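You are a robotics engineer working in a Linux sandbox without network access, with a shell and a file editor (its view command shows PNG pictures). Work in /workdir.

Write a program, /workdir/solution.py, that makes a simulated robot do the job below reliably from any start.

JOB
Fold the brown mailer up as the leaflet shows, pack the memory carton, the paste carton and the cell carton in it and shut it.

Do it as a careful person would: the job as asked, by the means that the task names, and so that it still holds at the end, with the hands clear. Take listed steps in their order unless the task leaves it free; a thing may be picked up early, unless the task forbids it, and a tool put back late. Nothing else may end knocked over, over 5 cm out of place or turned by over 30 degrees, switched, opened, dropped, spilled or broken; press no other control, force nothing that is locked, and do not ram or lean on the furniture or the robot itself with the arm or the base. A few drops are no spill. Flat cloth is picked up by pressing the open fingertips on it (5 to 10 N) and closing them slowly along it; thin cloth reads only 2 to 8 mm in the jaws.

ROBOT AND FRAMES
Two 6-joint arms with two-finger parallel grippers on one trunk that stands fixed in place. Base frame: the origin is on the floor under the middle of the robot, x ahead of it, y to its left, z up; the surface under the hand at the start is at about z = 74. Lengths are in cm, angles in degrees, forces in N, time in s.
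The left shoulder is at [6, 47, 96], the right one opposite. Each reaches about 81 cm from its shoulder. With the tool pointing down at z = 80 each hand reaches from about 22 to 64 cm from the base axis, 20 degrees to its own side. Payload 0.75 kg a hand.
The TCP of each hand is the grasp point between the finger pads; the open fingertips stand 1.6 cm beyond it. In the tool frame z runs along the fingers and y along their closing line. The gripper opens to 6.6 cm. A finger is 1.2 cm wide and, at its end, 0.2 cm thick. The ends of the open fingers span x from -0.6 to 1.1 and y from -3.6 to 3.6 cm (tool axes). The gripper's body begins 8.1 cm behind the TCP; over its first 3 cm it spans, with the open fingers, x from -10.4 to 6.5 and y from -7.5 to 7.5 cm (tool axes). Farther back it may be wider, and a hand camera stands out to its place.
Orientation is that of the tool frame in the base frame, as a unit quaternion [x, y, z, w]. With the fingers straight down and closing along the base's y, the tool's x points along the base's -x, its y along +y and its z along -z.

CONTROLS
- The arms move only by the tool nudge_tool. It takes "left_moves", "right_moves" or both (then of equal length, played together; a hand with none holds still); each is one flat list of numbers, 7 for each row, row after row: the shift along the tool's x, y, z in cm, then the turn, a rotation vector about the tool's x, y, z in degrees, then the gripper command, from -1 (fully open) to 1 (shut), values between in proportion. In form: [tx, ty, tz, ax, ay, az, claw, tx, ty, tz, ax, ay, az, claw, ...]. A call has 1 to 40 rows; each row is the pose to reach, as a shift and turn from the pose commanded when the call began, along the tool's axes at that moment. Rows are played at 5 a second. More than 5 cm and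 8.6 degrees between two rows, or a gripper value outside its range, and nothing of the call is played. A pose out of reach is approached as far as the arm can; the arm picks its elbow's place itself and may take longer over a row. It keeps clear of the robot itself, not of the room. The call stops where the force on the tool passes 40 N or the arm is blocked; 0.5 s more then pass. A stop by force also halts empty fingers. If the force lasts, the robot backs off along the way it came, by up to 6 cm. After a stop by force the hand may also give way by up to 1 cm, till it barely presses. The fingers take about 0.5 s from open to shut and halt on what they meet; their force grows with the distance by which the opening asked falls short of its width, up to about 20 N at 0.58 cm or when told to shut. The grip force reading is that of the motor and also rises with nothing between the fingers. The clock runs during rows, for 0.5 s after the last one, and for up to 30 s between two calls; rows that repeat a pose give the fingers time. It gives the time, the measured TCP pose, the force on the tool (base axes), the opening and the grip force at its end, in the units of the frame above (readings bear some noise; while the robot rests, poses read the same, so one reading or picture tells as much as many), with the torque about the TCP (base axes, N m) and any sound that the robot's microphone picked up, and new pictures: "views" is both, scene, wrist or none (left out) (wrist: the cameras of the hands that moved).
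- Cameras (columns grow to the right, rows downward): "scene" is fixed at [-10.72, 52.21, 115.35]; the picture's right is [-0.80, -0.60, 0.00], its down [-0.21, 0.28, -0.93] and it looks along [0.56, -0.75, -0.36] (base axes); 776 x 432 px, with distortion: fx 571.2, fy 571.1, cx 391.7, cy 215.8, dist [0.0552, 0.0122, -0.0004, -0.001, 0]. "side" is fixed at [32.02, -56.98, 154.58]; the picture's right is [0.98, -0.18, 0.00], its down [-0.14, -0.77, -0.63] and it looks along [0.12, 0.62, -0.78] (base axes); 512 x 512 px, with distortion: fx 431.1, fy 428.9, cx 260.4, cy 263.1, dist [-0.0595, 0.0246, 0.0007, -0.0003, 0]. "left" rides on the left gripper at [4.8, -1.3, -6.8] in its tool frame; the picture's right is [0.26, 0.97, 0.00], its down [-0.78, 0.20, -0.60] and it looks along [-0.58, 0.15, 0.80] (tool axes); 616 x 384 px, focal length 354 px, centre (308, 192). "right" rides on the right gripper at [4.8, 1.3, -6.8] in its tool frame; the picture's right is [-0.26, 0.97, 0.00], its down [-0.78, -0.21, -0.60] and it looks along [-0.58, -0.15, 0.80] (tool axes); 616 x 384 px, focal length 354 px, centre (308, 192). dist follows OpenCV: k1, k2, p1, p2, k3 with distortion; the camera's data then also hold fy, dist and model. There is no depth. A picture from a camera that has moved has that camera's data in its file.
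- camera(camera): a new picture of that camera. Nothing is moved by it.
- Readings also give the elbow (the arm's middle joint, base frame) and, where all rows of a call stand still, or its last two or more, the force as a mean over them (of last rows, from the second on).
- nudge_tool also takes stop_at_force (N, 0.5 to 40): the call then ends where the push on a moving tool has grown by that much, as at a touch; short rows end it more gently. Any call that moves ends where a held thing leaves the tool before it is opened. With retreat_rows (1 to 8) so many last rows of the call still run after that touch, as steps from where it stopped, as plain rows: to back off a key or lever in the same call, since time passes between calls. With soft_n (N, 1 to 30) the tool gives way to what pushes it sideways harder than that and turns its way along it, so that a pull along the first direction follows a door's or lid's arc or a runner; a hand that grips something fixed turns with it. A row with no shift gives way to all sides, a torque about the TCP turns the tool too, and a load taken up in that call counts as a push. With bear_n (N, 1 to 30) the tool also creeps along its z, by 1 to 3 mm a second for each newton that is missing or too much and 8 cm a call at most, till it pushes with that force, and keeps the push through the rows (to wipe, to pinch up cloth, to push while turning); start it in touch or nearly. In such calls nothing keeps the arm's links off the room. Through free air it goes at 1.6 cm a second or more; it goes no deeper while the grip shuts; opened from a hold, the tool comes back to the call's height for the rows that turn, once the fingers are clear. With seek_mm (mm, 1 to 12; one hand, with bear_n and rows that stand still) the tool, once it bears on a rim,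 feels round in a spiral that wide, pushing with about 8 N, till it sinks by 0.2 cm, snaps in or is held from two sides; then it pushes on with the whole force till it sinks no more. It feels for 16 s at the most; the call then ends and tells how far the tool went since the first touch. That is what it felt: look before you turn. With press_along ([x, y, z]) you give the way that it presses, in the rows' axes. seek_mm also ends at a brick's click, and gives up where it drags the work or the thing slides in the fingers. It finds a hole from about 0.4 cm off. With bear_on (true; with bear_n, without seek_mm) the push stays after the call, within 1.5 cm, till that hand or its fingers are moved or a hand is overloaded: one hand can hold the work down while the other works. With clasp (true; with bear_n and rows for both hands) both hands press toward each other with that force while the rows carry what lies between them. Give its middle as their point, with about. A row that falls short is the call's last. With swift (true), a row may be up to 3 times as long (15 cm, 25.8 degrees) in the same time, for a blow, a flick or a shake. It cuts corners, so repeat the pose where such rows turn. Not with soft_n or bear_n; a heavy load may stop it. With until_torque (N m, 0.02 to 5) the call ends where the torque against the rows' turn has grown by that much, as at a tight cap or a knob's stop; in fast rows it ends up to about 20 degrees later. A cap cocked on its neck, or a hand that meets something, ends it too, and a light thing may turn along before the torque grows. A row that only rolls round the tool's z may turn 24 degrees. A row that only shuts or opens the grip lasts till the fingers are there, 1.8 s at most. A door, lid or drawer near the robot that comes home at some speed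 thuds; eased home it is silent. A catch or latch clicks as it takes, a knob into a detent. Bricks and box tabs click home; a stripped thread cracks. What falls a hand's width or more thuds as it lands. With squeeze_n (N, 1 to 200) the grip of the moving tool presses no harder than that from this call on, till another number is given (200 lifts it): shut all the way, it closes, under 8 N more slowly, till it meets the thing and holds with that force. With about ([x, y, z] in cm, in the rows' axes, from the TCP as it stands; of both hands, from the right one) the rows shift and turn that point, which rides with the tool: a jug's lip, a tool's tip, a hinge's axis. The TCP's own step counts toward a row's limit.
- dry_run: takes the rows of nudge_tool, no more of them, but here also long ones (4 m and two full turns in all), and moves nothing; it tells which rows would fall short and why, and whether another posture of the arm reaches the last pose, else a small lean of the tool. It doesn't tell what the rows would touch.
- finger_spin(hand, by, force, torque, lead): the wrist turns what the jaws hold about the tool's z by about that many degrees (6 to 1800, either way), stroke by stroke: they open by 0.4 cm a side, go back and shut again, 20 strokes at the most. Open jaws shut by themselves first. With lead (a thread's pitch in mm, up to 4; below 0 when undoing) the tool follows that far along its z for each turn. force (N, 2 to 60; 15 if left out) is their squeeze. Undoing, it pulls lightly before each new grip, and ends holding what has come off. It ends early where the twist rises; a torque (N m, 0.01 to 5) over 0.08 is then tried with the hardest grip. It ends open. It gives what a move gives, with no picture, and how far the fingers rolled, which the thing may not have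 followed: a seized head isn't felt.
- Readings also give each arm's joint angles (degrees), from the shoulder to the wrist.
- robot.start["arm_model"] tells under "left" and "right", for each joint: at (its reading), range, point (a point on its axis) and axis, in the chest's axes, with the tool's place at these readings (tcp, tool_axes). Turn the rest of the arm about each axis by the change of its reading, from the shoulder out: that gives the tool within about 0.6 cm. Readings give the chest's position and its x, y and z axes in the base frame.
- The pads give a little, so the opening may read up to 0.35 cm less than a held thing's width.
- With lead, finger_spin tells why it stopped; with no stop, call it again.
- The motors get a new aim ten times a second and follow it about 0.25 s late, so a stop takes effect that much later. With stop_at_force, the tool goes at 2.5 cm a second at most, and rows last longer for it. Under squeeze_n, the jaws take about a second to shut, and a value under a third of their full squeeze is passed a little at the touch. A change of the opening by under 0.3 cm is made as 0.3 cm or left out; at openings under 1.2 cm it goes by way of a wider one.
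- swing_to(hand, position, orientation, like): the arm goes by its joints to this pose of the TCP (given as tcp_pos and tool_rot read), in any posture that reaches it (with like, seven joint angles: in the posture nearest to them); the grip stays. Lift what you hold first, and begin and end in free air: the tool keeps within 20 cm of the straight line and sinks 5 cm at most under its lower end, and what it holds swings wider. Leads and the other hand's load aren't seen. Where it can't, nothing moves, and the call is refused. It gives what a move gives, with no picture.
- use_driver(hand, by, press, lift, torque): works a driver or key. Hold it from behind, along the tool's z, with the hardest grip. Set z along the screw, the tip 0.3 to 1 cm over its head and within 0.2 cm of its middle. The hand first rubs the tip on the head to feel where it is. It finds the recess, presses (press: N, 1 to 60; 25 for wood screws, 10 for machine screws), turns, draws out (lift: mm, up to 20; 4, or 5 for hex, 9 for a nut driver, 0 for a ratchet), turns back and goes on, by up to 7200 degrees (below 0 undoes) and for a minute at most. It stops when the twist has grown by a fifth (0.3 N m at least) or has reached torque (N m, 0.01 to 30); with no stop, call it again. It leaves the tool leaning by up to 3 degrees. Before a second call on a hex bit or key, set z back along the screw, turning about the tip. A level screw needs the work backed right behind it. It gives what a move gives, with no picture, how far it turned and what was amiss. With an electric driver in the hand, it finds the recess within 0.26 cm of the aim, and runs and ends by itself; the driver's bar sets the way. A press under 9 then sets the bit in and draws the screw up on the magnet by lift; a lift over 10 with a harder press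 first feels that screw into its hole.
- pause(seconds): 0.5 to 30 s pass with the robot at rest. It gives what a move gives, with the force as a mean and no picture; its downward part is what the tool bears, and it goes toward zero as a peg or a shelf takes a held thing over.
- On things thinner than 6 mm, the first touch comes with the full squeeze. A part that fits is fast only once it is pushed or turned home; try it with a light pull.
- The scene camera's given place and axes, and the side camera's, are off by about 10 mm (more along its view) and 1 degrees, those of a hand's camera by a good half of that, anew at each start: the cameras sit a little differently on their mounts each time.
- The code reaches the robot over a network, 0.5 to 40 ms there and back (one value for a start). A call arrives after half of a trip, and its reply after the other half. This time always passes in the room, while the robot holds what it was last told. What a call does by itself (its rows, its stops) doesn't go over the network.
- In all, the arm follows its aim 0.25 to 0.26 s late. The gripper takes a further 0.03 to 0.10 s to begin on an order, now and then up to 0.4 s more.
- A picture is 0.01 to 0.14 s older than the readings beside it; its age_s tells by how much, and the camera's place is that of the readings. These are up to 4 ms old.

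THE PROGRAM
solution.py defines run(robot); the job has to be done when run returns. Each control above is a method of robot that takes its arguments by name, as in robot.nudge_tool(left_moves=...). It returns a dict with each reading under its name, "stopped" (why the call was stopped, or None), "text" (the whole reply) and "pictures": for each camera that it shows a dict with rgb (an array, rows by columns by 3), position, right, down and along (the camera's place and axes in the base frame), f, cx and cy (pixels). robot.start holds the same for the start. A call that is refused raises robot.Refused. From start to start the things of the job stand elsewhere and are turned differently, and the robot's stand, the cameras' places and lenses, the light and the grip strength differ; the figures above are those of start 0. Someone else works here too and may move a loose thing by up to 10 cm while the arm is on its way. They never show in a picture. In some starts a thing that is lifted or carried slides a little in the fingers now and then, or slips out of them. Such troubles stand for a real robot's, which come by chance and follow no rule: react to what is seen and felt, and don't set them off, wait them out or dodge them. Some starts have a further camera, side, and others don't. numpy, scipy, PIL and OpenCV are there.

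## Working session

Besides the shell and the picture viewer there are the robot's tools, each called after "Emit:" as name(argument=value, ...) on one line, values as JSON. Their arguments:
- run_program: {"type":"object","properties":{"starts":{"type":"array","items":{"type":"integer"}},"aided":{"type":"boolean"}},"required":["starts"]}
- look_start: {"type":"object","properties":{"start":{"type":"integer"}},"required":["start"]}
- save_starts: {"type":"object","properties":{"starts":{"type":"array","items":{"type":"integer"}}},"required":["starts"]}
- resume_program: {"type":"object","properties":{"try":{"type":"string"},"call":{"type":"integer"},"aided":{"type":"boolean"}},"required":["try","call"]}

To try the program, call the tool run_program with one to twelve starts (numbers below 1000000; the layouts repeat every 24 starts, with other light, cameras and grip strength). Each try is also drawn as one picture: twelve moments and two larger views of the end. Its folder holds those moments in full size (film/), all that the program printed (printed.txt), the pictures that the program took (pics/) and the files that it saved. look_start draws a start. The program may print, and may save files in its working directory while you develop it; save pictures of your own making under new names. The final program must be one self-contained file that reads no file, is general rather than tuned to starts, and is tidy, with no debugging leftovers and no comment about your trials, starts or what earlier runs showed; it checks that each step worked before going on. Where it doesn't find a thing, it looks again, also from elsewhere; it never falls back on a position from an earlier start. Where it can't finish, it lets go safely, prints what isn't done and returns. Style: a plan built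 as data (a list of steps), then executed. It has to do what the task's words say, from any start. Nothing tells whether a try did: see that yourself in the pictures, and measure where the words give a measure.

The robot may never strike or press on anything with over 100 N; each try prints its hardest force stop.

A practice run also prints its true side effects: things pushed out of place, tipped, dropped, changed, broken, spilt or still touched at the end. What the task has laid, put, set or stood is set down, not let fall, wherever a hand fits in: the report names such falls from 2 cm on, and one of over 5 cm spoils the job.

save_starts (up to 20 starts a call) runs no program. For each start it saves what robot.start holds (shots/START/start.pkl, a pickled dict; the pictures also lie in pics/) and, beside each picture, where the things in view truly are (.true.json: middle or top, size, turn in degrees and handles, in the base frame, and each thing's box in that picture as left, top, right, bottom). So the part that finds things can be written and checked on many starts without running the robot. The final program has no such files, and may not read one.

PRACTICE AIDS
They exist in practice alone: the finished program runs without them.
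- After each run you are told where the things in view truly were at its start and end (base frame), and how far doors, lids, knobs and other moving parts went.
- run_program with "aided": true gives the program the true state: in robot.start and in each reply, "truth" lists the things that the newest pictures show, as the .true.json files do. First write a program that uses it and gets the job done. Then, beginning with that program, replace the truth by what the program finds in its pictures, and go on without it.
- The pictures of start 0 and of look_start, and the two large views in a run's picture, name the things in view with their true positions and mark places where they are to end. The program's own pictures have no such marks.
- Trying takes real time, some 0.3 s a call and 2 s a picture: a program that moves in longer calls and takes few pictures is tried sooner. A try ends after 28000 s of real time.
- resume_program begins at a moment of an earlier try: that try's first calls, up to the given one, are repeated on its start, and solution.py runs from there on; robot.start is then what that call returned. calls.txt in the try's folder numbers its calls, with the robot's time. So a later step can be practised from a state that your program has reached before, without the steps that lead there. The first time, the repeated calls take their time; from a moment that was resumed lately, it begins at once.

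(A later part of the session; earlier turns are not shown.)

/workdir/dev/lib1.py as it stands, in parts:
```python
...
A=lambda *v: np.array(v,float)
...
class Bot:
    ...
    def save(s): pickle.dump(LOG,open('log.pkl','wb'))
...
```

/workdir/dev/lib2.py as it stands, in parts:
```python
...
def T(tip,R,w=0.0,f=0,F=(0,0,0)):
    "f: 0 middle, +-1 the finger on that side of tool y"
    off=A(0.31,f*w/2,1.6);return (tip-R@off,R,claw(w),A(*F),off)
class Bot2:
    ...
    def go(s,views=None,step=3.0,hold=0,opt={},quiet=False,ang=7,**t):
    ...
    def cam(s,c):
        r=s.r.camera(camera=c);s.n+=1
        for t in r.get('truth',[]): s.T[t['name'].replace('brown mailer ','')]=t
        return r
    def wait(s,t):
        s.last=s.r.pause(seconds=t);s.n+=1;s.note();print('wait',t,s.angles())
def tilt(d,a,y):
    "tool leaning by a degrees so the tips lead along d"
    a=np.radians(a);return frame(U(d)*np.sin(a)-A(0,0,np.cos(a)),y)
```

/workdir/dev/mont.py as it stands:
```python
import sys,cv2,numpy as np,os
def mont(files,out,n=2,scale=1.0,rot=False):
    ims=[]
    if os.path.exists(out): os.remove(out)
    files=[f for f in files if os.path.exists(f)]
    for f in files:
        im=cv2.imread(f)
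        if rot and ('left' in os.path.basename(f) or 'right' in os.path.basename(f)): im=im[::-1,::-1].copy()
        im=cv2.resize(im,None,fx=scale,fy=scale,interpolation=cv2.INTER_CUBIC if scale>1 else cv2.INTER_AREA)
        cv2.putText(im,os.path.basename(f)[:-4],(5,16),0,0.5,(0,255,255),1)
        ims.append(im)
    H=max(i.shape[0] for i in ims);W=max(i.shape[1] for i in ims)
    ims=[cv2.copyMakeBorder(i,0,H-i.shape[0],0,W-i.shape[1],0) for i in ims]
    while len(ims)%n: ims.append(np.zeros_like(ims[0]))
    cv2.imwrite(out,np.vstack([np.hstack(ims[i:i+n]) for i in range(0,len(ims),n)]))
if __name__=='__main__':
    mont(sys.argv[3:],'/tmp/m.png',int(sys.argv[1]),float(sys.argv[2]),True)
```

```bash
cd /workdir; ls runs/011_start20/pics; python dev/mont.py 2 0.9 start0/pics/000_scene.png start0/pics/000_side.png start0/pics/000_right.png start0/pics/000_left.png; cat shots/20/pics/*side*.true.json shots/20/pics/*scene*.true.json | head -c 6000; cat dev/flat.py dev/cal.py dev/finger.py
```

```text
000_left.json
000_left.png
000_right.json
000_right.png
000_scene.json
000_scene.png
000_side.json
000_side.png
003_left.json
003_left.png
003_right.json
003_right.png
003_scene.json
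003_scene.png
011_scene.json
011_scene.png
012_right.json
012_right.png
019_scene.json
019_scene.png
020_right.json
020_right.png
025_scene.json
025_scene.png
026_right.json
026_right.png
026_scene.json
026_scene.png
{"time_s": 0.0, "things": [{"name": "brown mailer", "centre": [34.5, -7.5, 74.1], "size": [17.6, 10.3, 0.3], "yaw": -103.0, "tilt": 0, "foot_top_z": [74.0, 74.3], "box": [139, 257, 232, 325]}, {"name": "memory carton", "centre": [42.7, 19.2, 74.8], "size": [8.2, 4.2, 1.6], "yaw": -171.0, "tilt": 0, "foot_top_z": [74.0, 75.6], "box": [271, 226, 308, 253]}, {"name": "brown mailer inside", "top": [34.9, -7.6, 74.3], "size": [13.2, 7.6], "yaw": -103.0}, {"name": "paste carton", "centre": [67.5, 13.2, 74.9], "size": [9.0, 2.6, 1.8], "yaw": 131.0, "tilt": 0, "foot_top_z": [74.0, 75.8], "box": [355, 289, 375, 328]}, {"name": "cell carton", "centre": [48.7, 9.3, 74.8], "size": [5.2, 3.6, 1.6], "yaw": 88.0, "tilt": 0, "foot_top_z": [74.0, 75.6], "box": [270, 262, 297, 287]}, {"name": "brown mailer back wall", "centre": [42.6, -9.3, 74.1], "moves": "turns", "axis": [-0.22, -0.98, 0.0], "pivot": [39.5, -8.7, 74.1], "now": -0.0, "shut_open": [90.0, 0.0], "box": [163, 285, 248, 345]}, {"name": "brown mailer front wall", "centre": [26.5, -5.7, 74.1], "moves": "turns", "axis": [0.22, 0.98, 0.0], "pivot": [29.5, -6.4, 74.1], "now": 0.0, "shut_open": [90.0, 0.0], "box": [128, 243, 205, 292]}, {"name": "brown mailer right outer wall", "centre": [31.9, -19.3, 74.1], "moves": "turns", "axis": [-0.98, 0.22, 0.0], "pivot": [32.6, -16.2, 74.1], "now": -0.0, "shut_open": [90.0, 0.0], "box": [112, 293, 161, 341]}, {"name": "brown mailer right back ear", "centre": [40.1, -19.8, 74.1], "handles": [[39.4, -21.4, 74.1]], "moves": "turns", "axis": [-0.98, 0.22, 0.0], "pivot": [40.9, -17.6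, 74.1], "now": 0.0, "shut_open": [90.0, 0.0], "box": [143, 324, 177, 351]}, {"name": "brown mailer right front ear", "centre": [24.2, -16.3, 74.1], "handles": [[24.2, -18.0, 74.1]], "moves": "turns", "axis": [-0.98, 0.22, 0.0], "pivot": [24.5, -14.0, 74.1], "now": -0.0, "shut_open": [90.0, 0.0], "box": [112, 275, 140, 301]}, {"name": "brown mailer right wall top", "centre": [31.2, -22.7, 74.1], "moves": "turns", "axis": [-0.98, 0.22, 0.0], "pivot": [31.2, -22.3, 74.1], "now": -0.0, "shut_open": [90.0, 0.0], "box": [110, 307, 132, 340]}, {"name": "brown mailer left outer wall", "centre": [37.1, 4.2, 74.1], "moves": "turns", "axis": [0.98, -0.22, 0.0], "pivot": [36.4, 1.1, 74.1], "now": -0.0, "shut_open": [90.0, 0.0], "box": [207, 245, 255, 284]}, {"name": "brown mailer left back ear", "centre": [44.8, 1.2, 74.1], "handles": [[44.8, 2.9, 74.1]], "moves": "turns", "axis": [0.98, -0.22, 0.0], "pivot": [44.5, -1.1, 74.1], "now": 0.0, "shut_open": [90.0, 0.0], "box": [232, 277, 260, 302]}, {"name": "brown mailer left front ear", "centre": [28.9, 4.7, 74.1], "handles": [[29.6, 6.3, 74.1]], "moves": "turns", "axis": [0.98, -0.22, 0.0], "pivot": [28.2, 2.6, 74.1], "now": -0.0, "shut_open": [90.0, 0.0], "box": [193, 238, 221, 257]}, {"name": "brown mailer lid", "centre": [50.6, -11.1, 74.1], "moves": "turns", "axis": [-0.22, -0.98, 0.0], "pivot": [45.7, -10.0, 74.1], "now": -0.0, "shut_open": [90.0, 0.0], "box": [181, 305, 273, 379]}, {"name": "brown mailer right inner wall", "centre": [30.4, -26.0, 74.1], "handles": [[29.9, -28.3, 74.1]], "moves": "turns", "axis": [-0.98, 0.22, 0.0], "pivot": [31.1, -23.0, 74.1], "now": -0.0, "shut_open": [90.0, 0.0], "box": [83, 308, 130, 355]}]}{"time_s": 0.0, "things": [{"name": "brown mailer", "centre": [34.5, -7.5, 74.1], "size": [17.6, 10.3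, 0.3], "yaw": -103.0, "tilt": 0, "foot_top_z": [74.0, 74.3], "box": [305, 285, 393, 356]}, {"name": "memory carton", "centre": [42.7, 19.2, 74.8], "size": [8.2, 4.2, 1.6], "yaw": -171.0, "tilt": 0, "foot_top_z": [74.0, 75.6], "box": [338, 225, 389, 248]}, {"name": "brown mailer inside", "top": [34.9, -7.6, 74.3], "size": [13.2, 7.6], "yaw": -103.0}, {"name": "paste carton", "centre": [67.5, 13.2, 74.9], "size": [9.0, 2.6, 1.8], "yaw": 131.0, "tilt": 0, "foot_top_z": [74.0, 75.8], "box": [478, 220, 531, 243]}, {"name": "cell carton", "centre": [48.7, 9.3, 74.8], "size": [5.2, 3.6, 1.6], "yaw": 88.0, "tilt": 0, "foot_top_z": [74.0, 75.6], "box": [398, 241, 427, 264]}, {"name": "brown mailer back wall", "centre": [42.6, -9.3, 74.1], "moves": "turns", "axis": [-0.22, -0.98, 0.0], "pivot": [39.5, -8.7, 74.1], "now": -0.0, "shut_open": [90.0, 0.0], "box": [385, 284, 445, 351]}, {"name": "brown mailer front wall", "centre": [26.5, -5.7, 74.1], "moves": "turns", "axis": [0.22, 0.98, 0.0], "pivot": [29.5, -6.4, 74.1], "now": 0.0, "shut_open": [90.0, 0.0], "box": [252, 288, 315, 358]}, {"name": "brown mailer right outer wall", "centre": [31.9, -19.3, 74.1], "moves": "turns", "axis": [-0.98, 0.22, 0.0], "pivot": [32.6, -16.2, 74.1], "now": -0.0, "shut_open": [90.0, 0.0], "box": [300, 351, 397, 390]}, {"name": "brown mailer right back ear", "centre": [40.1, -19.8, 74.1], "handles": [[39.4, -21.4, 74.1]], "moves": "turns", "axis": [-0.98, 0.22, 0.0], "pivot": [40.9, -17.6, 74.1], "now": 0.0, "shut_open": [90.0, 0.0], "box": [395, 347, 444, 375]}, {"name": "brown mailer right front ear", "centre": [24.2, -16.3, 74.1], "handles": [[24.2, -18.0, 74.1]], "moves": "turns", "axis": [-0.98, 0.22, 0.0], "pivot": [24.5, -14.0, 74.1], "now": -0.0, "shut_open": [90.0, 0.0], "box": [252, 354, 303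, 382]}, {"name": "brown mailer right wall top", "centre": [31.2, -22.7, 74.1], "moves": "turns", "axis": [-0.98, 0.22, 0.0], "pivot": [31.2, -22.3, 74.1], "now": -0.0, "shut_open": [90.0, 0.0], "box": [303, 383, 394, 392]}, {"name": "brown mailer left outer wall", "centre": [37.1, 4.2, 74.1], "moves": "turns", "axis": [0.98, -0.22, 0.0], "pivot": [36.4, 1.1, 74.1], "now": -0.0, "shut_open": [90.0, 0.0], "box": [315, 267, 386, 287]}, {"name": "brown mailer left back ear", "centre": [44.8, 1.2, 74.1], "handles": [[44.8, 2.9, 74.1]], "moves": "turns", "axis": [0.98, -0.22, 0.0], "pivot": [44.5, -1.1, 74.1], "now": 0.0, "shut_open": [90.0, 0.0], "box": [386, 271, 426, 286]}, {"name": "brown mailer left front ear", "centre": [28.9, 4.7, 74.1], "handles": [[29.6, 6.3, 74.1]], "moves": "turns", "axis": [0import sys;sys.path.insert(0,'/workdir/dev')
from lib1 import *
from scipy.optimize import least_squares
from scipy.ndimage import map_coordinates as mc
HALF=[(-11.37,1.0),(-11.37,8.5),(-11.2,8.5),(-11.1,10.7),(-9.6,13.05),(-5.75,13.05),(-5.5,12.6),(-5.3,12.6),(-5.3,15.13),(-4.95,15.13),(-4.6,21.8),(-1.1,21.8),(-.8,21.97),(.8,21.97),(1.1,21.8),(4.6,21.8),(4.95,15.13),(5.3,15.13),(5.3,12.6),(5.5,12.6),(5.75,13.05),(9.6,13.05),(11.1,10.7),(11.2,8.5),(11.8,8.5),(12.3,9.7),(13.7,11.4),(16.0,13.0),(19.0,13.0),(20.72,7.71),(21.39,7.71),(21.39,7.22),(25.0,7.2),(26.42,6.62),(27.02,5.2),(27.02,0)]
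def samples(H,ds=0.5):
    P=[];N=[];I=[]
    for s in(1,-1):
        for i in range(len(H)-1):
            a=A(H[i][0],s*H[i][1]);b=A(H[i+1][0],s*H[i+1][1]);L=np.linalg.norm(b-a)
            if L<0.9: continue
            t=(b-a)/L;n=s*A(-t[1],t[0])
            for u in np.linspace(0.3,L-0.3,max(2,int(L/ds))): P.append(a+t*u);N.append(n);I.append(i+u/L)
    return np.c_[P,np.zeros(len(P))],np.c_[N,np.zeros(len(P))],np.array(I)
def chroma(rgb):
    f=cv2.GaussianBlur(rgb.astype(np.float32),(0,0),0.7)
    return (f[...,0]-f[...,2])/(f.sum(2)/3+25),f.sum(2)/3
def fit(pic,o,M,H=HALF):
    c,l=chroma(pic['rgb']);Rc=np.array([pic['right'],pic['down'],pic['along']]).T;pc=A(*pic['position'])
    u,_,v=np.linalg.svd(Rc);Rc=u@v
    P,N,I=samples(H);P=P@M.T+o;N=N@M.T
    P=P.copy();P[:,2]+=np.where(((pc-P)*N).sum(1)>0,0.15,0.3)
    def proj(x,P):
        q=(P-pc-x[3:])@(Rot.from_rotvec(x[:3]).as_matrix()@Rc);return q[:,:2]/np.maximum(q[:,2:],1)*pic['f']+[pic['cx'],pic['cy']]
    x=np.zeros(6);dark=cv2.dilate((l<60).astype(np.uint8),np.ones((3,3)));dark=cv2.dilate(cv2.morphologyEx(dark,cv2.MORPH_OPEN,np.ones((9,9))),np.ones((5,5))).astype(float)
    for rad in(45,30,20,12,8,5,4,4):
        uv=proj(x,P);T=np.cross(N,[0,0,1]);t=proj(x,P+T*.05)-uv;n=np.c_[t[:,1],-t[:,0]];n/=np.linalg.norm(n,axis=1)[:,None]+1e-9
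        n*=np.sign(((proj(x,P+N*.05)-uv)*n).sum(1))[:,None]
        s=np.arange(-rad-3,rad+3.01,0.5);G=uv[:,None]+n[:,None]*s[None,:,None]
        v=mc(c,[G[...,1],G[...,0]],order=1,cval=np.nan);dk=mc(dark,[G[...,1],G[...,0]],order=0,cval=1)
        g=np.nan_to_num(v[:,:-6]-v[:,6:])*(dk[:,:-6]+dk[:,6:]==0);ss=s[3:-3]
        k=np.argmax(g*np.exp(-(ss/rad)**2/2),1);gm=g[np.arange(len(k)),k]
        w=np.clip(g-0.6*gm[:,None],0,None)*(abs(ss[None]-ss[k][:,None])<3);d=(w*ss).sum(1)/(w.sum(1)+1e-9)
        ok=gm>0.12;tg=uv+n*d[:,None]
        f=lambda x:np.r_[((proj(x,P[ok])-tg[ok])*n[ok]).sum(1),x[:3]*10*(rad/10),x[3:]*(rad/10)**2*3]
        x=least_squares(f,x,loss='cauchy',f_scale=max(0.7,rad/5)).x
    res=((proj(x,P)-tg)*n).sum(1);sc=((proj(x,P+N*.05)-proj(x,P))*n).sum(1)/.05
    return dict(x=x,p=pc+x[3:],R=Rot.from_rotvec(x[:3]).as_matrix()@Rc,ok=ok,res=res,cm=-res/sc,I=I,uv=proj(x,P),P=P,tg=tg,n=n)
if __name__=='__main__':
    L=pickle.load(open('/workdir/runs/007_start20/log.pkl','rb'))
    o=A(34.55,-7.5,74);M=Rz(np.radians(-13))
    out=[];ims=[]
    for cmd,r,pics in L[1:]:
        for h,p in pics.items():
            f=fit(p,o,M);f.update(h=h,r=r,pic={k:v for k,v in p.items() if k!='rgb'});out.append(f)
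            print(h,np.degrees(f['x'][:3]),f['x'][3:],f['ok'].sum(),(abs(f['res'][f['ok']])<1.5).mean().round(2))
            im=p['rgb'][:,:,::-1].copy()
            for u,k in zip(f['uv'],f['ok']): cv2.circle(im,tuple(np.clip(u,-9999,9999).astype(int)),2,(0,255,0) if k else (0,0,255),-1)
            ims.append(cv2.resize(im,None,fx=.5,fy=.5,interpolation=cv2.INTER_AREA))
    pickle.dump(out,open('/tmp/fits.pkl','wb'))
    cv2.imwrite('/tmp/m.png',np.vstack([np.hstack(ims[i:i+4]) for i in (0,4,22,26)]))
    I=np.concatenate([f['I'][f['ok']] for f in out]);c=np.concatenate([f['cm'][f['ok']] for f in out])
    for i in range(len(HALF)-1):
        m=(I>=i)&(I<i+1)
        if m.sum()>10:
            fr=I[m]-i;print(HALF[i],HALF[i+1],m.sum(),np.array([np.median(c[m][(fr>=a)&(fr<a+.34)]) if ((fr>=a)&(fr<a+.34)).any() else np.nan for a in(0,.33,.66)]))
import sys;sys.path.insert(0,'/workdir/dev')
from lib1 import *
from scipy.optimize import least_squares
F=pickle.load(open('/tmp/fits.pkl','rb'))
def grav(h,q):
    g=SG[h];R1=Rz(g*q[0])@Ry(q[1]);R2=R1@Ry(q[2]);p,R,J=fk(h,q,True);e=SH[h]+R1@A(5.955,0,30);w=e+R2@A(0,0,30)
    ms=[(0.8,SH[h]+R1@A(1,0,20),2),(0.32,e+R2@A(0,0,10),3),(0.41,e+R2@A(0,0,25),4),(0.12,w+R[:,2]*4,5),(0.6,w+R@A(-1,0,9),6)]
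    pt=[SH[h],SH[h],e,w,w,w];t=np.zeros(6)
    for m,c,n in ms:
        for j in range(n): t[j]+=np.cross(c-pt[j],A(0,0,-9.81*m))@J[3:,j]/100
    return t
for h in('right','left'):
    G=[f for f in F if f['h']==h]
    for f in G:
        r=f['r'];f['tp']=A(*r[h+'_tcp_pos']);f['tR']=Rot.from_quat(r[h+'_tool_rot']).as_matrix();f['q']=ik(h,f['tp'],f['tR']);f['g']=grav(h,f['q'])
        f['m']=f['ok']&(abs(f['res'])<1.5)
        pc=f['pic'];f['cR']=f['tR'].T@np.array([pc['right'],pc['down'],pc['along']]).T;f['cp']=f['tR'].T@(A(*pc['position'])-f['tp'])
    cp=np.mean([f['cp'] for f in G],0);cR=Rot.from_matrix([f['cR'] for f in G]).mean().as_matrix();print(h,cp,np.std([f['cp'] for f in G],0),np.round(cR,4).tolist())
    def campose(x,f):
        q=f['q']+np.radians(x[12:18]+x[18:24]*f['g']+x[24:30]*np.tanh(f['g']*20));p,R=fk(h,q)
        p=p+R@(cp+x[3:6]);R=R@Rot.from_rotvec(x[:3],degrees=True).as_matrix()@cR
        B=Rot.from_rotvec(x[6:9],degrees=True).as_matrix()
        return B@(p-SH[h])+SH[h]+x[9:12],B@R
    def res(x):
        o=[]
        for f in G:
            p,R=campose(x,f);q=(f['P'][f['m']]-p)@R;pc=f['pic']
            o.append(((q[:,:2]/q[:,2:]*pc['f']*(1+x[30]/100)+[pc['cx'],pc['cy']]-f['tg'][f['m']])*f['n'][f['m']]).sum(1))
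        return np.concatenate(o)
    for name,idx in[('mount',range(6)),('mount+base',range(12)),('mount+off',[*range(6),*range(12,18)]),('mount+off+sag',[*range(6),*range(12,24)]),('mount+off+bl',[*range(6),*range(12,18),*range(24,30)]),('mount+off+sag+bl',[*range(6),*range(12,30)]),('all',range(31))]:
        idx=list(idx)
        def full(y): x=np.zeros(31);x[idx]=y;return x
        y=least_squares(lambda y:np.r_[res(full(y)),y*1.0],np.zeros(len(idx))).x;x=full(y)
        print(name,'rms',res(x).std().round(2),'\n   mount',x[:6],'base',x[6:12],'\n   off',x[12:18],'sag',x[18:24],'bl',x[24:30],x[30].round(2))
import sys,glob;sys.path.insert(0,'/workdir/dev')
from lib1 import *
from scipy.optimize import least_squares
from scipy.ndimage import map_coordinates as mc
CR={'right':np.array([[-.2559,-.7756,-.577],[.9667,-.2053,-.1528],[0,-.597,.8022]])}
u,_,v=np.linalg.svd(CR['right']);CR['right']=u@v
CR['left']=np.diag([1,-1,1])@CR['right']@np.diag([-1,1,1])
CP={'right':A(4.77,1.29,-6.78),'left':A(4.77,-1.29,-6.78)}
def edges(g,w):
    x0,x1,zt,t,xa,xb,T,ya,y0=g;P=[];D=[];I=[]
    for s in(1,-1):
        for a,b,n in(((x1,t,zt),(xb,T,-2),14),((x0,y0,zt),(xa,ya,-2),14),((x0,y0,zt),(x1,y0,zt),6)):
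            a=A(*a);b=A(*b);u=np.linspace(.05,1,n) if n>6 else np.linspace(.15,.85,n)
            p=a+u[:,None]*(b-a);p[:,1]=s*(p[:,1]+w/2);P.append(p);D.append(np.tile((b-a)*[1,s,1],(n,1)));I.append(np.tile([0.25,s*(w/2+.3),-.5],(n,1)))
    return np.vstack(P),np.vstack(D),np.vstack(I)
def pr(h,x,P,pic):
    q=(P-CP[h]-x[3:])@(Rot.from_rotvec(x[:3],degrees=True).as_matrix()@CR[h]);return q[:,:2]/q[:,2:]*pic['f']+[pic['cx'],pic['cy']]
def normals(h,x,g,w,pic):
    P,D,I=edges(g,w);uv=pr(h,x,P,pic);t=pr(h,x,P+D*.01,pic)-uv;n=np.c_[t[:,1],-t[:,0]];n/=np.linalg.norm(n,axis=1)[:,None]
    return P,uv,n*np.sign(((uv-pr(h,x,I,pic))*n).sum(1))[:,None]
def fit(h,pic,w,g,x=None):
    l=np.log(cv2.GaussianBlur(pic['rgb'].astype(np.float32).mean(2),(0,0),.7)+25)
    rads=(25,15,8,4,3) if x is None else (4,3)
    if x is None:
        best=-9;ls=cv2.GaussianBlur(l,(0,0),3)
        for d in np.mgrid[-1:1.01:.2,-1:1.01:.2,-1:1.01:.33].reshape(3,-1).T:
            xx=np.r_[0,0,0,d];P,uv,n=normals(h,xx,g,w,pic);f=lambda p:mc(ls,p[:,::-1].T,order=1,mode='nearest')
            sc=np.clip(f(uv+7*n)-f(uv-7*n),-.5,.5).mean()
            if sc>best: best,x=sc,xx
        rads=(10,6,4,3)
    for rad in rads:
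        P,uv,n=normals(h,x,g,w,pic);s=np.arange(-rad-2,rad+2.01,.5);G=uv[:,None]+n[:,None]*s[None,:,None]
        v=np.exp(mc(l,[G[...,1],G[...,0]],order=1,cval=np.nan));gr=np.nan_to_num((v[:,4:]-v[:,:-4])/v[:,:-4].min(1,keepdims=True));ss=s[2:-2]
        k=gr.argmax(1);gm=gr.max(1);wt=np.clip(gr-.6*gm[:,None],0,None)*(abs(ss[None]-ss[k][:,None])<3);d=(wt*ss).sum(1)/(wt.sum(1)+1e-9);ok=gm>.2;tg=uv+n*d[:,None]
        r=least_squares(lambda x:np.r_[((pr(h,x,P,pic)-tg)*n).sum(1)[ok]*2,x[:3]/.4,x[3:]/.4],x,loss='soft_l1');x=r.x
    return x,ok,tg,n,((pr(h,x,P,pic)-tg)*n).sum(1)
if __name__=='__main__':
    S=[]
    for s in range(24):
        d=pickle.load(open(f'/workdir/shots/{s}/start.pkl','rb'))
        for h in SG: S.append((h,d['pictures'][h],6.6))
    g=A(-.25,.75,1.6,.1,-1.3,1.9,1.3,.2,0);X=[None]*len(S)
    for it in range(3):
        F=[fit(h,p,w,g,x) for (h,p,w),x in zip(S,X)];X=[f[0] for f in F]
        def res(z):
            P=edges(z[:9],6.6)[0];o=[]
            for i,((h,p,w),f) in enumerate(zip(S,F)):
                x=z[9+6*i:15+6*i];o+=[((pr(h,x,P,p)-f[2])*f[3]).sum(1)[f[1]]*2,x[:3]/.4,x[3:]/.4]
            return np.concatenate(o+[z[8:9]*100])
        z=least_squares(res,np.r_[g,np.concatenate(X)],x_scale='jac',max_nfev=6).x;g=z[:9];X=list(z[9:].reshape(-1,6))
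        print(g,np.std(X,0),np.mean(X,0))
    F=[fit(h,p,w,g) for (h,p,w) in S]
    print(np.array([np.r_[np.std(f[4][f[1]]),f[1].sum()] for f in F]).T);print(np.abs(np.array([f[0] for f in F])-X).max(0));print(F[40][0],F[41][0],S[40][0])
    print(np.nanmedian([np.where(f[1],f[4],np.nan) for f in F],0))
```

View /tmp/m.png

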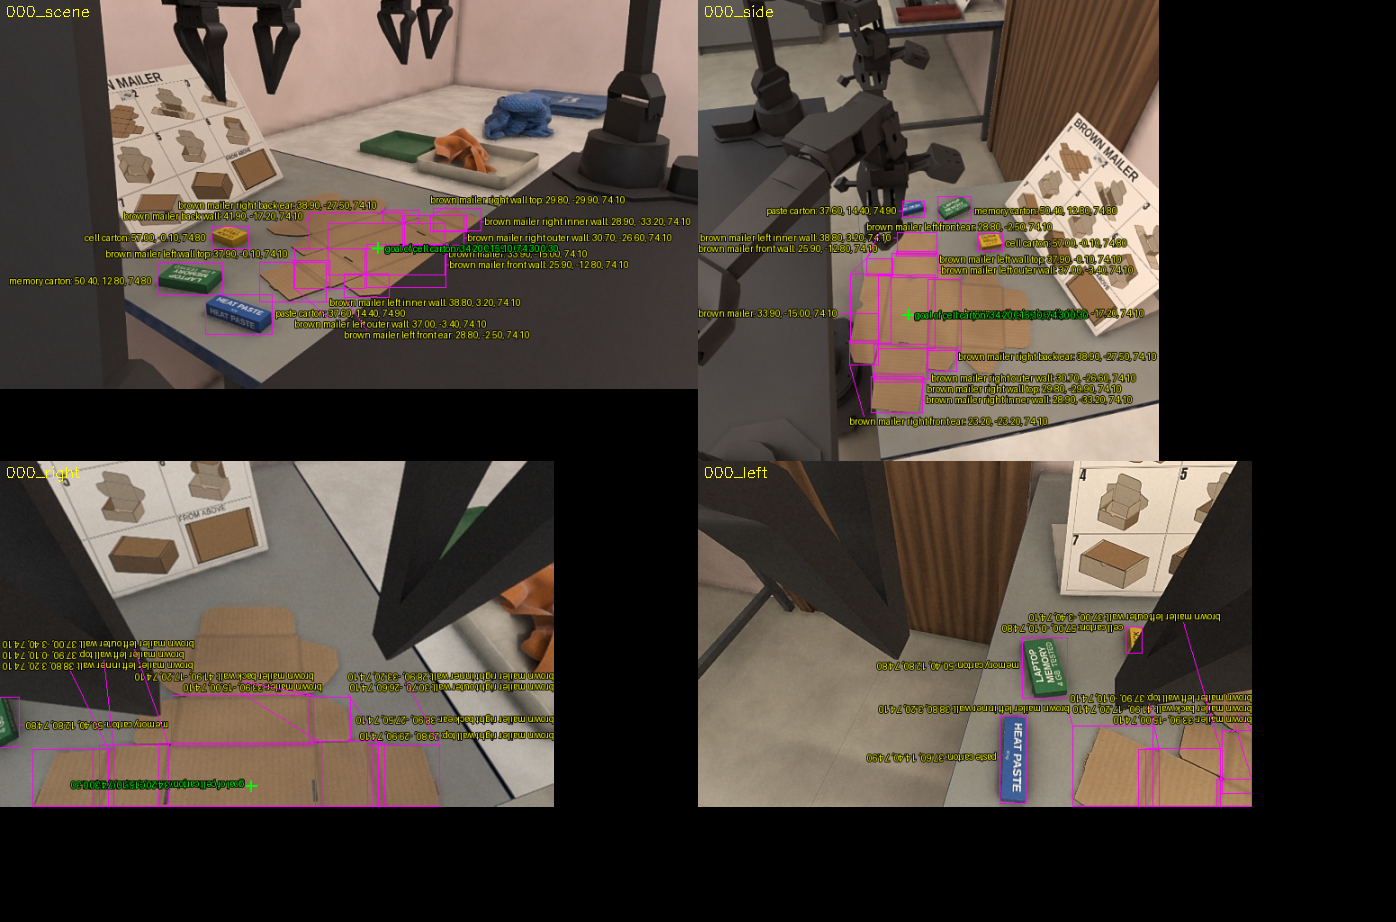

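```bash
cd /workdir; cat > /tmp/run.py <<'E'
def run(robot):
    b=Bot2(robot)
    o,M=b.M()
    W=lambda *p:o+M@A(*p)
    RL=tilt(A(0.5,-0.8,0),25,A(0.8,0.5,0))
    d=M@A(0,1,0)
    RR=tilt(d,20,d)
    S=lambda y,z,F=(0,0,0),w=6.6:T(W(0,y,z),RR,w,-1,M@A(*F))
    b.go(right=S(-23,15),quiet=True)
    b.go(left=T(W(0,5,15),RL),quiet=True)
    b.go(left=T(W(0,5,2),RL),right=S(-23,2),quiet=True)
    b.go(left=T(W(0,5,.8),RL),right=S(-23,.5),step=.5,quiet=True)
    b.go(left=T(W(0,5,.4),RL,F=(0,0,-10)),right=S(-23,.1,(0,0,-1)),step=.3,hold=2,quiet=True)
    b.go(right=[S(-21.8,0.1,(0,0,-1)),S(-21.7,0.1,(0,4,-1))],hold=2,step=.4)
    def arc(a,r=5.9,F=3,c=-15.8):
        a=np.radians(a);return S(c-r*np.cos(a),.1+r*np.sin(a),(0,F*np.cos(a),-F*np.sin(a)*.5))
    b.go(right=[arc(a) for a in (3,6,10,15,20)])
    for a in (30,40,50):
        b.go(right=[arc(a-5),arc(a)])
    b.cam('scene')
    b.go(right=arc(55,5,0),step=.5)
    b.go(right=arc(60,4.5,0),step=.5)
    b.cam('scene')
    for y,z in ((-16,4),(-14,4),(-12,4)):
        b.go(right=S(y,z),step=1)
        b.cam('scene')
        b.go(right=S(-23,z),step=2)
    b.wait(5);b.wait(20)
    b.save()
E
cat dev/lib1.py dev/lib2.py /tmp/run.py > solution.py; python dev/fake.py 20 | grep -i -E "warn|plate|error|reach" | head
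```

```text
(no output)
```

Emit:
run_program(starts=[20], aided=true)

```text
start 20: the program ran to its end; ended at 18 s after 15 calls; force stops 1, the hardest at 40 N; side effects: none; picture: runs/012_start20/film.png
truly, at the start (base frame, cm): brown mailer middle [34.5, -7.5, 74.1], turned -103.0 degrees; memory carton middle [42.7, 19.2, 74.8], turned -171.0 degrees; brown mailer inside top [34.9, -7.6, 74.3], turned -103.0 degrees; paste carton middle [67.5, 13.2, 74.9], turned 131.0 degrees; cell carton middle [48.7, 9.3, 74.8], turned 88.0 degrees; brown mailer back wall middle [42.6, -9.3, 74.1], turned to -0.0 degrees (shut 90.0, open 0.0); brown mailer front wall middle [26.5, -5.7, 74.1], turned to 0.0 degrees (shut 90.0, open 0.0); brown mailer right outer wall middle [31.9, -19.3, 74.1], turned to -0.0 degrees (shut 90.0, open 0.0); brown mailer right back ear middle [40.1, -19.8, 74.1], turned to 0.0 degrees (shut 90.0, open 0.0); brown mailer right front ear middle [24.2, -16.3, 74.1], turned to -0.0 degrees (shut 90.0, open 0.0); brown mailer right wall top middle [31.2, -22.7, 74.1], turned to -0.0 degrees (shut 90.0, open 0.0); brown mailer left outer wall middle [37.1, 4.2, 74.1], turned to -0.0 degrees (shut 90.0, open 0.0); brown mailer left back ear middle [44.8, 1.2, 74.1], turned to 0.0 degrees (shut 90.0, open 0.0); brown mailer left front ear middle [28.9, 4.7, 74.1], turned to -0.0 degrees (shut 90.0, open 0.0); brown mailer lid middle [50.6, -11.1, 74.1], turned to -0.0 degrees (shut 90.0, open 0.0); brown mailer right inner wall middle [30.4, -26.0, 74.1], turned to -0.0 degrees (shut 90.0, open 0.0)
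truly, at the end (base frame, cm): brown mailer middle [35.7, -5.7, 74.1], turned -102.0 degrees; memory carton middle [42.7, 19.2, 74.8], turned -171.0 degrees; brown mailer inside top [36.1, -5.8, 74.3], turned -102.0 degrees; paste carton middle [67.5, 13.2, 74.9], turned 131.0 degrees; cell carton middle [48.7, 9.3, 74.8], turned 88.0 degrees; brown mailer right inner wall middle [31.7, -24.0, 75.3], turned to 18.8 degrees (shut 90.0, open 0.0); brown mailer right wall top middle [32.4, -20.8, 74.2], turned to 1.0 degrees (shut 90.0, open 0.0); brown mailer left outer wall middle [38.3, 6.0, 74.2], turned to 0.1 degrees (shut 90.0, open 0.0); brown mailer front wall middle [27.6, -3.9, 74.2], turned to 0.4 degrees (shut 90.0, open 0.0); brown mailer right outer wall middle [33.1, -17.4, 74.2], turned to 0.3 degrees (shut 90.0, open 0.0); brown mailer left front ear middle [30.0, 6.5, 74.2], turned to 0.4 degrees (shut 90.0, open 0.0); brown mailer back wall middle [43.8, -7.5, 74.2], turned to 0.3 degrees (shut 90.0, open 0.0); brown mailer left back ear middle [46.0, 3.1, 74.2], turned to 0.5 degrees (shut 90.0, open 0.0); brown mailer left wall top middle [39.0, 9.4, 74.2], turned to -0.1 degrees (shut 90.0, open 0.0); brown mailer right back ear middle [41.4, -18.0, 74.2], turned to 0.0 degrees (shut 90.0, open 0.0); brown mailer right front ear middle [25.4, -14.5, 74.2], turned to 0.3 degrees (shut 90.0, open 0.0)
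truly, parts that move: brown mailer back wall turns from 90 (shut) to 0 (open) degrees: -0 at the start, -0 to 0.3 on the way, 0.3 at the end; brown mailer front wall turns from 90 (shut) to 0 (open) degrees: 0 at the start, 0 to 0.4 on the way, 0.4 at the end; brown mailer right outer wall turns from 90 (shut) to 0 (open) degrees: -0 at the start, -0.1 to 0.3 on the way, 0.3 at the end; brown mailer right back ear turns from 90 (shut) to 0 (open) degrees: 0 at the start, 0 to 0 on the way, 0 at the end; brown mailer right front ear turns from 90 (shut) to 0 (open) degrees: -0 at the start, -0 to 0.3 on the way, 0.3 at the end; brown mailer right wall top turns from 90 (shut) to 0 (open) degrees: -0 at the start, -0.6 to 13.6 on the way, 1 at the end; brown mailer left outer wall turns from 90 (shut) to 0 (open) degrees: -0 at the start, -0 to 0.1 on the way, 0.1 at the end; brown mailer left back ear turns from 90 (shut) to 0 (open) degrees: 0 at the start, 0 to 0.5 on the way, 0.5 at the end
6 r [ -0.07 -21.82   0.1 ] at [ -0.05 -22.01   0.22] F [ -2. -15.   6.] 6.59 M[34.6, -7.4, 74.1],-13.0,t0 
7 r [ -0.07 -21.46   2.12] at [ -0.04 -21.75   2.05] F [  0. -11.  -4.] 6.59 M[34.6, -7.4, 74.1],-13.0,t0 RIW=9 RWT=8
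8 r [ -0.05 -21.13   3.05] at [ -0.03 -21.49   3.06] F [ -1. -11.  -3.] 6.59 M[34.6, -7.3, 74.1],-13.0,t0 RIW=14 RWT=12
9 r [ -0.05 -20.54   3.89] at [ -0.04 -20.97   3.95] F [ -2. -13.   0.] 6.59 M[34.6, -7.3, 74.1],-13.0,t0 RIW=21 RWT=14
10 r [ -0.05 -19.81   4.62] at [ -0.01 -20.14   4.9 ] F [ -2. -11.   3.] 6.59 M[34.6, -7.3, 74.1],-13.0,t0 RIW=38 RWT=9
12 r [ -0.52 -19.22   4.2 ] at [ -0.2  -20.66   4.1 ] F [ -9. -25.  16.] 6.62 M[34.8, -7.0, 74.1],-12.0,t0 RIW=39
13 r [ -0.81 -19.07   4.  ] at [ -0.11 -20.9    3.76] F [ -8. -29.  21.] 6.62 M[35.2, -6.6, 74.1],-12.0,t0 RIW=36
STOPPED stopped in row 3 (left hand): the force on the tool passed its limit at 40 N (the readings are from after the stop); the commanded pose is now the measured one []
```

```bash
cd /workdir; cat runs/012_start20/printed.txt | head -20; ls runs/012_start20/pics runs/012_start20/film; python dev/mont.py 3 0.6 $(ls runs/012_start20/film/* | tail -6)
```

```text
6 r [ -0.07 -21.82   0.1 ] at [ -0.05 -22.01   0.22] F [ -2. -15.   6.] 6.59 M[34.6, -7.4, 74.1],-13.0,t0 
7 r [ -0.07 -21.46   2.12] at [ -0.04 -21.75   2.05] F [  0. -11.  -4.] 6.59 M[34.6, -7.4, 74.1],-13.0,t0 RIW=9 RWT=8
8 r [ -0.05 -21.13   3.05] at [ -0.03 -21.49   3.06] F [ -1. -11.  -3.] 6.59 M[34.6, -7.3, 74.1],-13.0,t0 RIW=14 RWT=12
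9 r [ -0.05 -20.54   3.89] at [ -0.04 -20.97   3.95] F [ -2. -13.   0.] 6.59 M[34.6, -7.3, 74.1],-13.0,t0 RIW=21 RWT=14
10 r [ -0.05 -19.81   4.62] at [ -0.01 -20.14   4.9 ] F [ -2. -11.   3.] 6.59 M[34.6, -7.3, 74.1],-13.0,t0 RIW=38 RWT=9
12 r [ -0.52 -19.22   4.2 ] at [ -0.2  -20.66   4.1 ] F [ -9. -25.  16.] 6.62 M[34.8, -7.0, 74.1],-12.0,t0 RIW=39
13 r [ -0.81 -19.07   4.  ] at [ -0.11 -20.9    3.76] F [ -8. -29.  21.] 6.62 M[35.2, -6.6, 74.1],-12.0,t0 RIW=36
STOPPED stopped in row 3 (left hand): the force on the tool passed its limit at 40 N (the readings are from after the stop); the commanded pose is now the measured one []
runs/012_start20/film:
00_0s.png
01_0s.png
02_6s.png
03_6s.png
04_12s.png
05_12s.png
06_15s.png
07_15s.png
08_17s.png
09_17s.png
10_18s.png
11_18s.png

runs/012_start20/pics:
000_left.json
000_left.png
000_right.json
000_right.png
000_scene.json
000_scene.png
000_side.json
000_side.png
013_scene.json
013_scene.png
016_scene.json
016_scene.png
```

View /tmp/m.png

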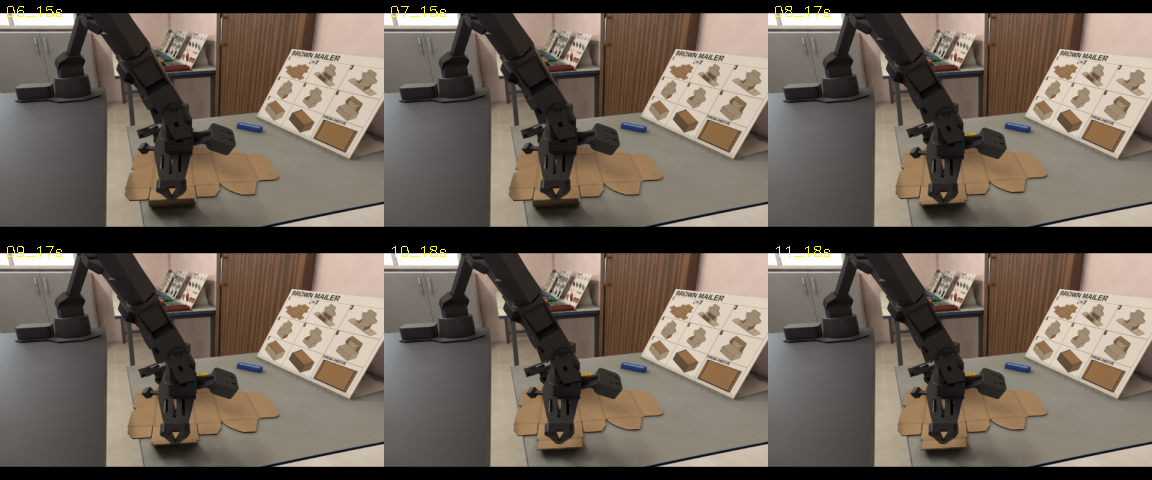

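```bash
cd /workdir; cat > /tmp/run.py <<'E'
def run(robot):
    b=Bot2(robot)
    o,M=b.M()
    W=lambda *p:o+M@A(*p)
    RL=tilt(A(0.5,-0.8,0),25,A(0.8,0.5,0))
    d=M@A(0,1,0)
    RR=tilt(d,20,d)
    S=lambda y,z,F=(0,0,0),w=6.6,R=RR:T(W(0,y,z),R,w,-1,M@A(*F))
    b.go(right=S(-23,15),quiet=True)
    b.go(left=T(W(0,6,15),RL),quiet=True)
    b.go(left=T(W(0,6,2),RL),right=S(-23,2),quiet=True)
    b.go(left=T(W(0,6,.8),RL),right=S(-23,.5),step=.5,quiet=True)
    b.go(left=T(W(0,6,.4),RL,F=(0,0,-10)),right=S(-23,.1,(0,0,-1)),step=.3,hold=2,quiet=True)
    b.go(right=[S(-21.8,0.1,(0,0,-1)),S(-21.7,0.1,(0,4,-1))],hold=2,step=.4,quiet=True)
    def arc(a,r=5.9,F=3,c=-15.8):
        a=np.radians(a);return S(c-r*np.cos(a),.1+r*np.sin(a),(0,F*np.cos(a),-F*np.sin(a)*.5))
    b.go(right=[arc(a) for a in (3,6,10,15,20,25,30,35,40,45,50)])
    b.go(right=S(-24,5),step=1)
    b.wait(3)
    RC=tilt(d,10,M@A(1,0,0))
    C=lambda y,z:T(W(0,y,z),RC)
    b.go(right=[S(-24,9),C(-25,9),C(-25,1)],quiet=True)
    b.go(right=C(-20,1),step=1)
    def arc2(a,r=4.5,c=-15.8):
        a=np.radians(a);return C(c-r*np.cos(a),.1+r*np.sin(a))
    for top in (60,90,120,150):
        b.go(right=[arc2(a) for a in range(20,top+1,10)],hold=2)
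        b.go(right=[arc2(a) for a in range(top,10,-10)],hold=2)
    b.wait(5);b.wait(20)
    b.save()
E
cat dev/lib1.py dev/lib2.py /tmp/run.py > solution.py; python dev/fake.py 20 | grep -i -E "warn|plate|error|reach" | head
```

```text
(no output)
```

Emit:
run_program(starts=[20], aided=true)

```text
start 20: the program ran to its end; ended at 73 s after 21 calls; force stops 0; side effects: wj mailer is still touched; picture: runs/013_start20/film.png
truly, at the start (base frame, cm): brown mailer middle [34.5, -7.5, 74.1], turned -103.0 degrees; memory carton middle [42.7, 19.2, 74.8], turned -171.0 degrees; brown mailer inside top [34.9, -7.6, 74.3], turned -103.0 degrees; paste carton middle [67.5, 13.2, 74.9], turned 131.0 degrees; cell carton middle [48.7, 9.3, 74.8], turned 88.0 degrees; brown mailer back wall middle [42.6, -9.3, 74.1], turned to -0.0 degrees (shut 90.0, open 0.0); brown mailer front wall middle [26.5, -5.7, 74.1], turned to 0.0 degrees (shut 90.0, open 0.0); brown mailer right outer wall middle [31.9, -19.3, 74.1], turned to -0.0 degrees (shut 90.0, open 0.0); brown mailer right back ear middle [40.1, -19.8, 74.1], turned to 0.0 degrees (shut 90.0, open 0.0); brown mailer right front ear middle [24.2, -16.3, 74.1], turned to -0.0 degrees (shut 90.0, open 0.0); brown mailer right wall top middle [31.2, -22.7, 74.1], turned to -0.0 degrees (shut 90.0, open 0.0); brown mailer left outer wall middle [37.1, 4.2, 74.1], turned to -0.0 degrees (shut 90.0, open 0.0); brown mailer left back ear middle [44.8, 1.2, 74.1], turned to 0.0 degrees (shut 90.0, open 0.0); brown mailer left front ear middle [28.9, 4.7, 74.1], turned to -0.0 degrees (shut 90.0, open 0.0); brown mailer lid middle [50.6, -11.1, 74.1], turned to -0.0 degrees (shut 90.0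, open 0.0); brown mailer right inner wall middle [30.4, -26.0, 74.1], turned to -0.0 degrees (shut 90.0, open 0.0)
truly, at the end (base frame, cm): brown mailer middle [35.1, -6.8, 74.1], turned -102.0 degrees; memory carton middle [42.7, 19.2, 74.8], turned -171.0 degrees; brown mailer inside top [35.5, -6.9, 74.3], turned -102.0 degrees; paste carton middle [67.5, 13.2, 74.9], turned 131.0 degrees; cell carton middle [48.7, 9.3, 74.8], turned 88.0 degrees; brown mailer right inner wall middle [31.6, -23.0, 77.1], turned to 73.4 degrees (shut 90.0, open 0.0); brown mailer left outer wall middle [37.7, 4.9, 74.2], turned to 0.1 degrees (shut 90.0, open 0.0); brown mailer right wall top middle [31.8, -21.9, 74.2], turned to 1.4 degrees (shut 90.0, open 0.0); brown mailer left front ear middle [29.5, 5.4, 74.2], turned to 0.2 degrees (shut 90.0, open 0.0); brown mailer left wall top middle [38.4, 8.3, 74.2], turned to -0.0 degrees (shut 90.0, open 0.0); brown mailer left back ear middle [45.4, 2.0, 74.2], turned to 0.2 degrees (shut 90.0, open 0.0); brown mailer right outer wall middle [32.6, -18.5, 74.2], turned to 0.0 degrees (shut 90.0, open 0.0); brown mailer front wall middle [27.1, -5.0, 74.2], turned to 0.2 degrees (shut 90.0, open 0.0); brown mailer back wall middle [43.3, -8.6, 74.1], turned to 0.0 degrees (shut 90.0, open 0.0); brown mailer left inner wall middle [39.2, 11.6, 74.2], turned to -0.0 degrees (shut 90.0, open 0.0); brown mailer right front ear middle [24.9, -15.6, 74.2], turned to -0.0 degrees (shut 90.0, open 0.0)
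truly, parts that move: brown mailer back wall turns from 90 (shut) to 0 (open) degrees: -0 at the start, -0 to -0 on the way, 0 at the end; brown mailer front wall turns from 90 (shut) to 0 (open) degrees: 0 at the start, 0 to 0.2 on the way, 0.2 at the end; brown mailer right outer wall turns from 90 (shut) to 0 (open) degrees: -0 at the start, -0.1 to 3.4 on the way, 0 at the end; brown mailer right back ear turns from 90 (shut) to 0 (open) degrees: 0 at the start, 0 to 0.2 on the way, 0.2 at the end; brown mailer right front ear turns from 90 (shut) to 0 (open) degrees: -0 at the start, -0 to -0 on the way, -0 at the end; brown mailer right wall top turns from 90 (shut) to 0 (open) degrees: -0 at the start, -1.3 to 12 on the way, 1.4 at the end; brown mailer left outer wall turns from 90 (shut) to 0 (open) degrees: -0 at the start, -0 to 0.1 on the way, 0.1 at the end; brown mailer left back ear turns from 90 (shut) to 0 (open) degrees: 0 at the start, 0 to 0.2 on the way, 0.2 at the end
7 r [ -0.05 -19.81   4.62] at [  0.03 -20.1    4.94] F [ -3. -11.   4.] 6.59 M[34.6, -7.3, 74.1],-13.0,t0 RIW=38 RWT=9
8 r [ -0.05 -24.22   5.  ] at [ -0.27 -23.91   5.26] F [ 7.  4. -5.] 6.59 M[34.6, -7.3, 74.1],-13.0,t0 RIW=14
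wait 3 M[34.6, -7.3, 74.1],-13.0,t0 RIW=14
11 r [ -0.71 -20.69   1.  ] at [ -0.47 -22.51   0.62] F [ -7. -25.   7.] 0.0 M[35.0, -6.9, 74.1],-12.0,t0 RIW=12 RWT=-1
12 r [ -0.74 -18.95   4.  ] at [ -0.12 -19.1    4.8 ] F [ -3. -10.  10.] 0.0 M[35.1, -6.7, 74.1],-12.0,t0 RIW=63 RWT=2
13 r [ -0.77 -20.93   1.64] at [ -0.33 -21.68   1.79] F [  3. -10.  14.] 0.0 M[35.1, -6.7, 74.1],-12.0,t0 RIW=34
14 r [ -0.7 -16.7   4.6] at [ -0.56 -16.73   4.73] F [-3. -8.  2.] 0.0 M[35.1, -6.7, 74.1],-12.0,t0 RIW=77 RWT=11
15 r [ -0.77 -20.93   1.64] at [ -0.83 -20.71   1.68] F [1. 1. 4.] 0.0 M[35.1, -6.7, 74.1],-12.0,t0 RIW=46 RWT=2
16 r [ -0.66 -14.46   4.  ] at [ -0.56 -14.4    4.1 ] F [-4. -8.  3.] 0.0 M[35.1, -6.7, 74.1],-12.0,t0 RIW=106 ROW=3 RWT=12
17 r [ -0.77 -20.93   1.64] at [ -0.9  -20.6    1.87] F [1. 2. 5.] 0.0 M[35.1, -6.7, 74.1],-12.0,t0 RIW=52 RWT=1
18 r [ -0.63 -12.81   2.35] at [ -0.51 -12.51   2.48] F [-3. -5.  4.] 0.0 M[35.1, -6.7, 74.1],-12.0,t0 RIW=143 ROW=2 RWT=8
19 r [ -0.79 -20.84   1.64] at [ -0.99 -20.47   1.79] F [1. 2. 5.] 0.0 M[35.1, -6.8, 74.1],-12.0,t0 RIW=74 RWT=1
wait 5 M[35.1, -6.8, 74.1],-12.0,t0 RIW=74 RWT=1
wait 20 M[35.1, -6.8, 74.1],-12.0,t0 RIW=73 RWT=1
```

```bash
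cd /workdir; cat runs/013_start20/printed.txt | head -30
```

```text
7 r [ -0.05 -19.81   4.62] at [  0.03 -20.1    4.94] F [ -3. -11.   4.] 6.59 M[34.6, -7.3, 74.1],-13.0,t0 RIW=38 RWT=9
8 r [ -0.05 -24.22   5.  ] at [ -0.27 -23.91   5.26] F [ 7.  4. -5.] 6.59 M[34.6, -7.3, 74.1],-13.0,t0 RIW=14
wait 3 M[34.6, -7.3, 74.1],-13.0,t0 RIW=14
11 r [ -0.71 -20.69   1.  ] at [ -0.47 -22.51   0.62] F [ -7. -25.   7.] 0.0 M[35.0, -6.9, 74.1],-12.0,t0 RIW=12 RWT=-1
12 r [ -0.74 -18.95   4.  ] at [ -0.12 -19.1    4.8 ] F [ -3. -10.  10.] 0.0 M[35.1, -6.7, 74.1],-12.0,t0 RIW=63 RWT=2
13 r [ -0.77 -20.93   1.64] at [ -0.33 -21.68   1.79] F [  3. -10.  14.] 0.0 M[35.1, -6.7, 74.1],-12.0,t0 RIW=34
14 r [ -0.7 -16.7   4.6] at [ -0.56 -16.73   4.73] F [-3. -8.  2.] 0.0 M[35.1, -6.7, 74.1],-12.0,t0 RIW=77 RWT=11
15 r [ -0.77 -20.93   1.64] at [ -0.83 -20.71   1.68] F [1. 1. 4.] 0.0 M[35.1, -6.7, 74.1],-12.0,t0 RIW=46 RWT=2
16 r [ -0.66 -14.46   4.  ] at [ -0.56 -14.4    4.1 ] F [-4. -8.  3.] 0.0 M[35.1, -6.7, 74.1],-12.0,t0 RIW=106 ROW=3 RWT=12
17 r [ -0.77 -20.93   1.64] at [ -0.9  -20.6    1.87] F [1. 2. 5.] 0.0 M[35.1, -6.7, 74.1],-12.0,t0 RIW=52 RWT=1
18 r [ -0.63 -12.81   2.35] at [ -0.51 -12.51   2.48] F [-3. -5.  4.] 0.0 M[35.1, -6.7, 74.1],-12.0,t0 RIW=143 ROW=2 RWT=8
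19 r [ -0.79 -20.84   1.64] at [ -0.99 -20.47   1.79] F [1. 2. 5.] 0.0 M[35.1, -6.8, 74.1],-12.0,t0 RIW=74 RWT=1
wait 5 M[35.1, -6.8, 74.1],-12.0,t0 RIW=74 RWT=1
wait 20 M[35.1, -6.8, 74.1],-12.0,t0 RIW=73 RWT=1
```

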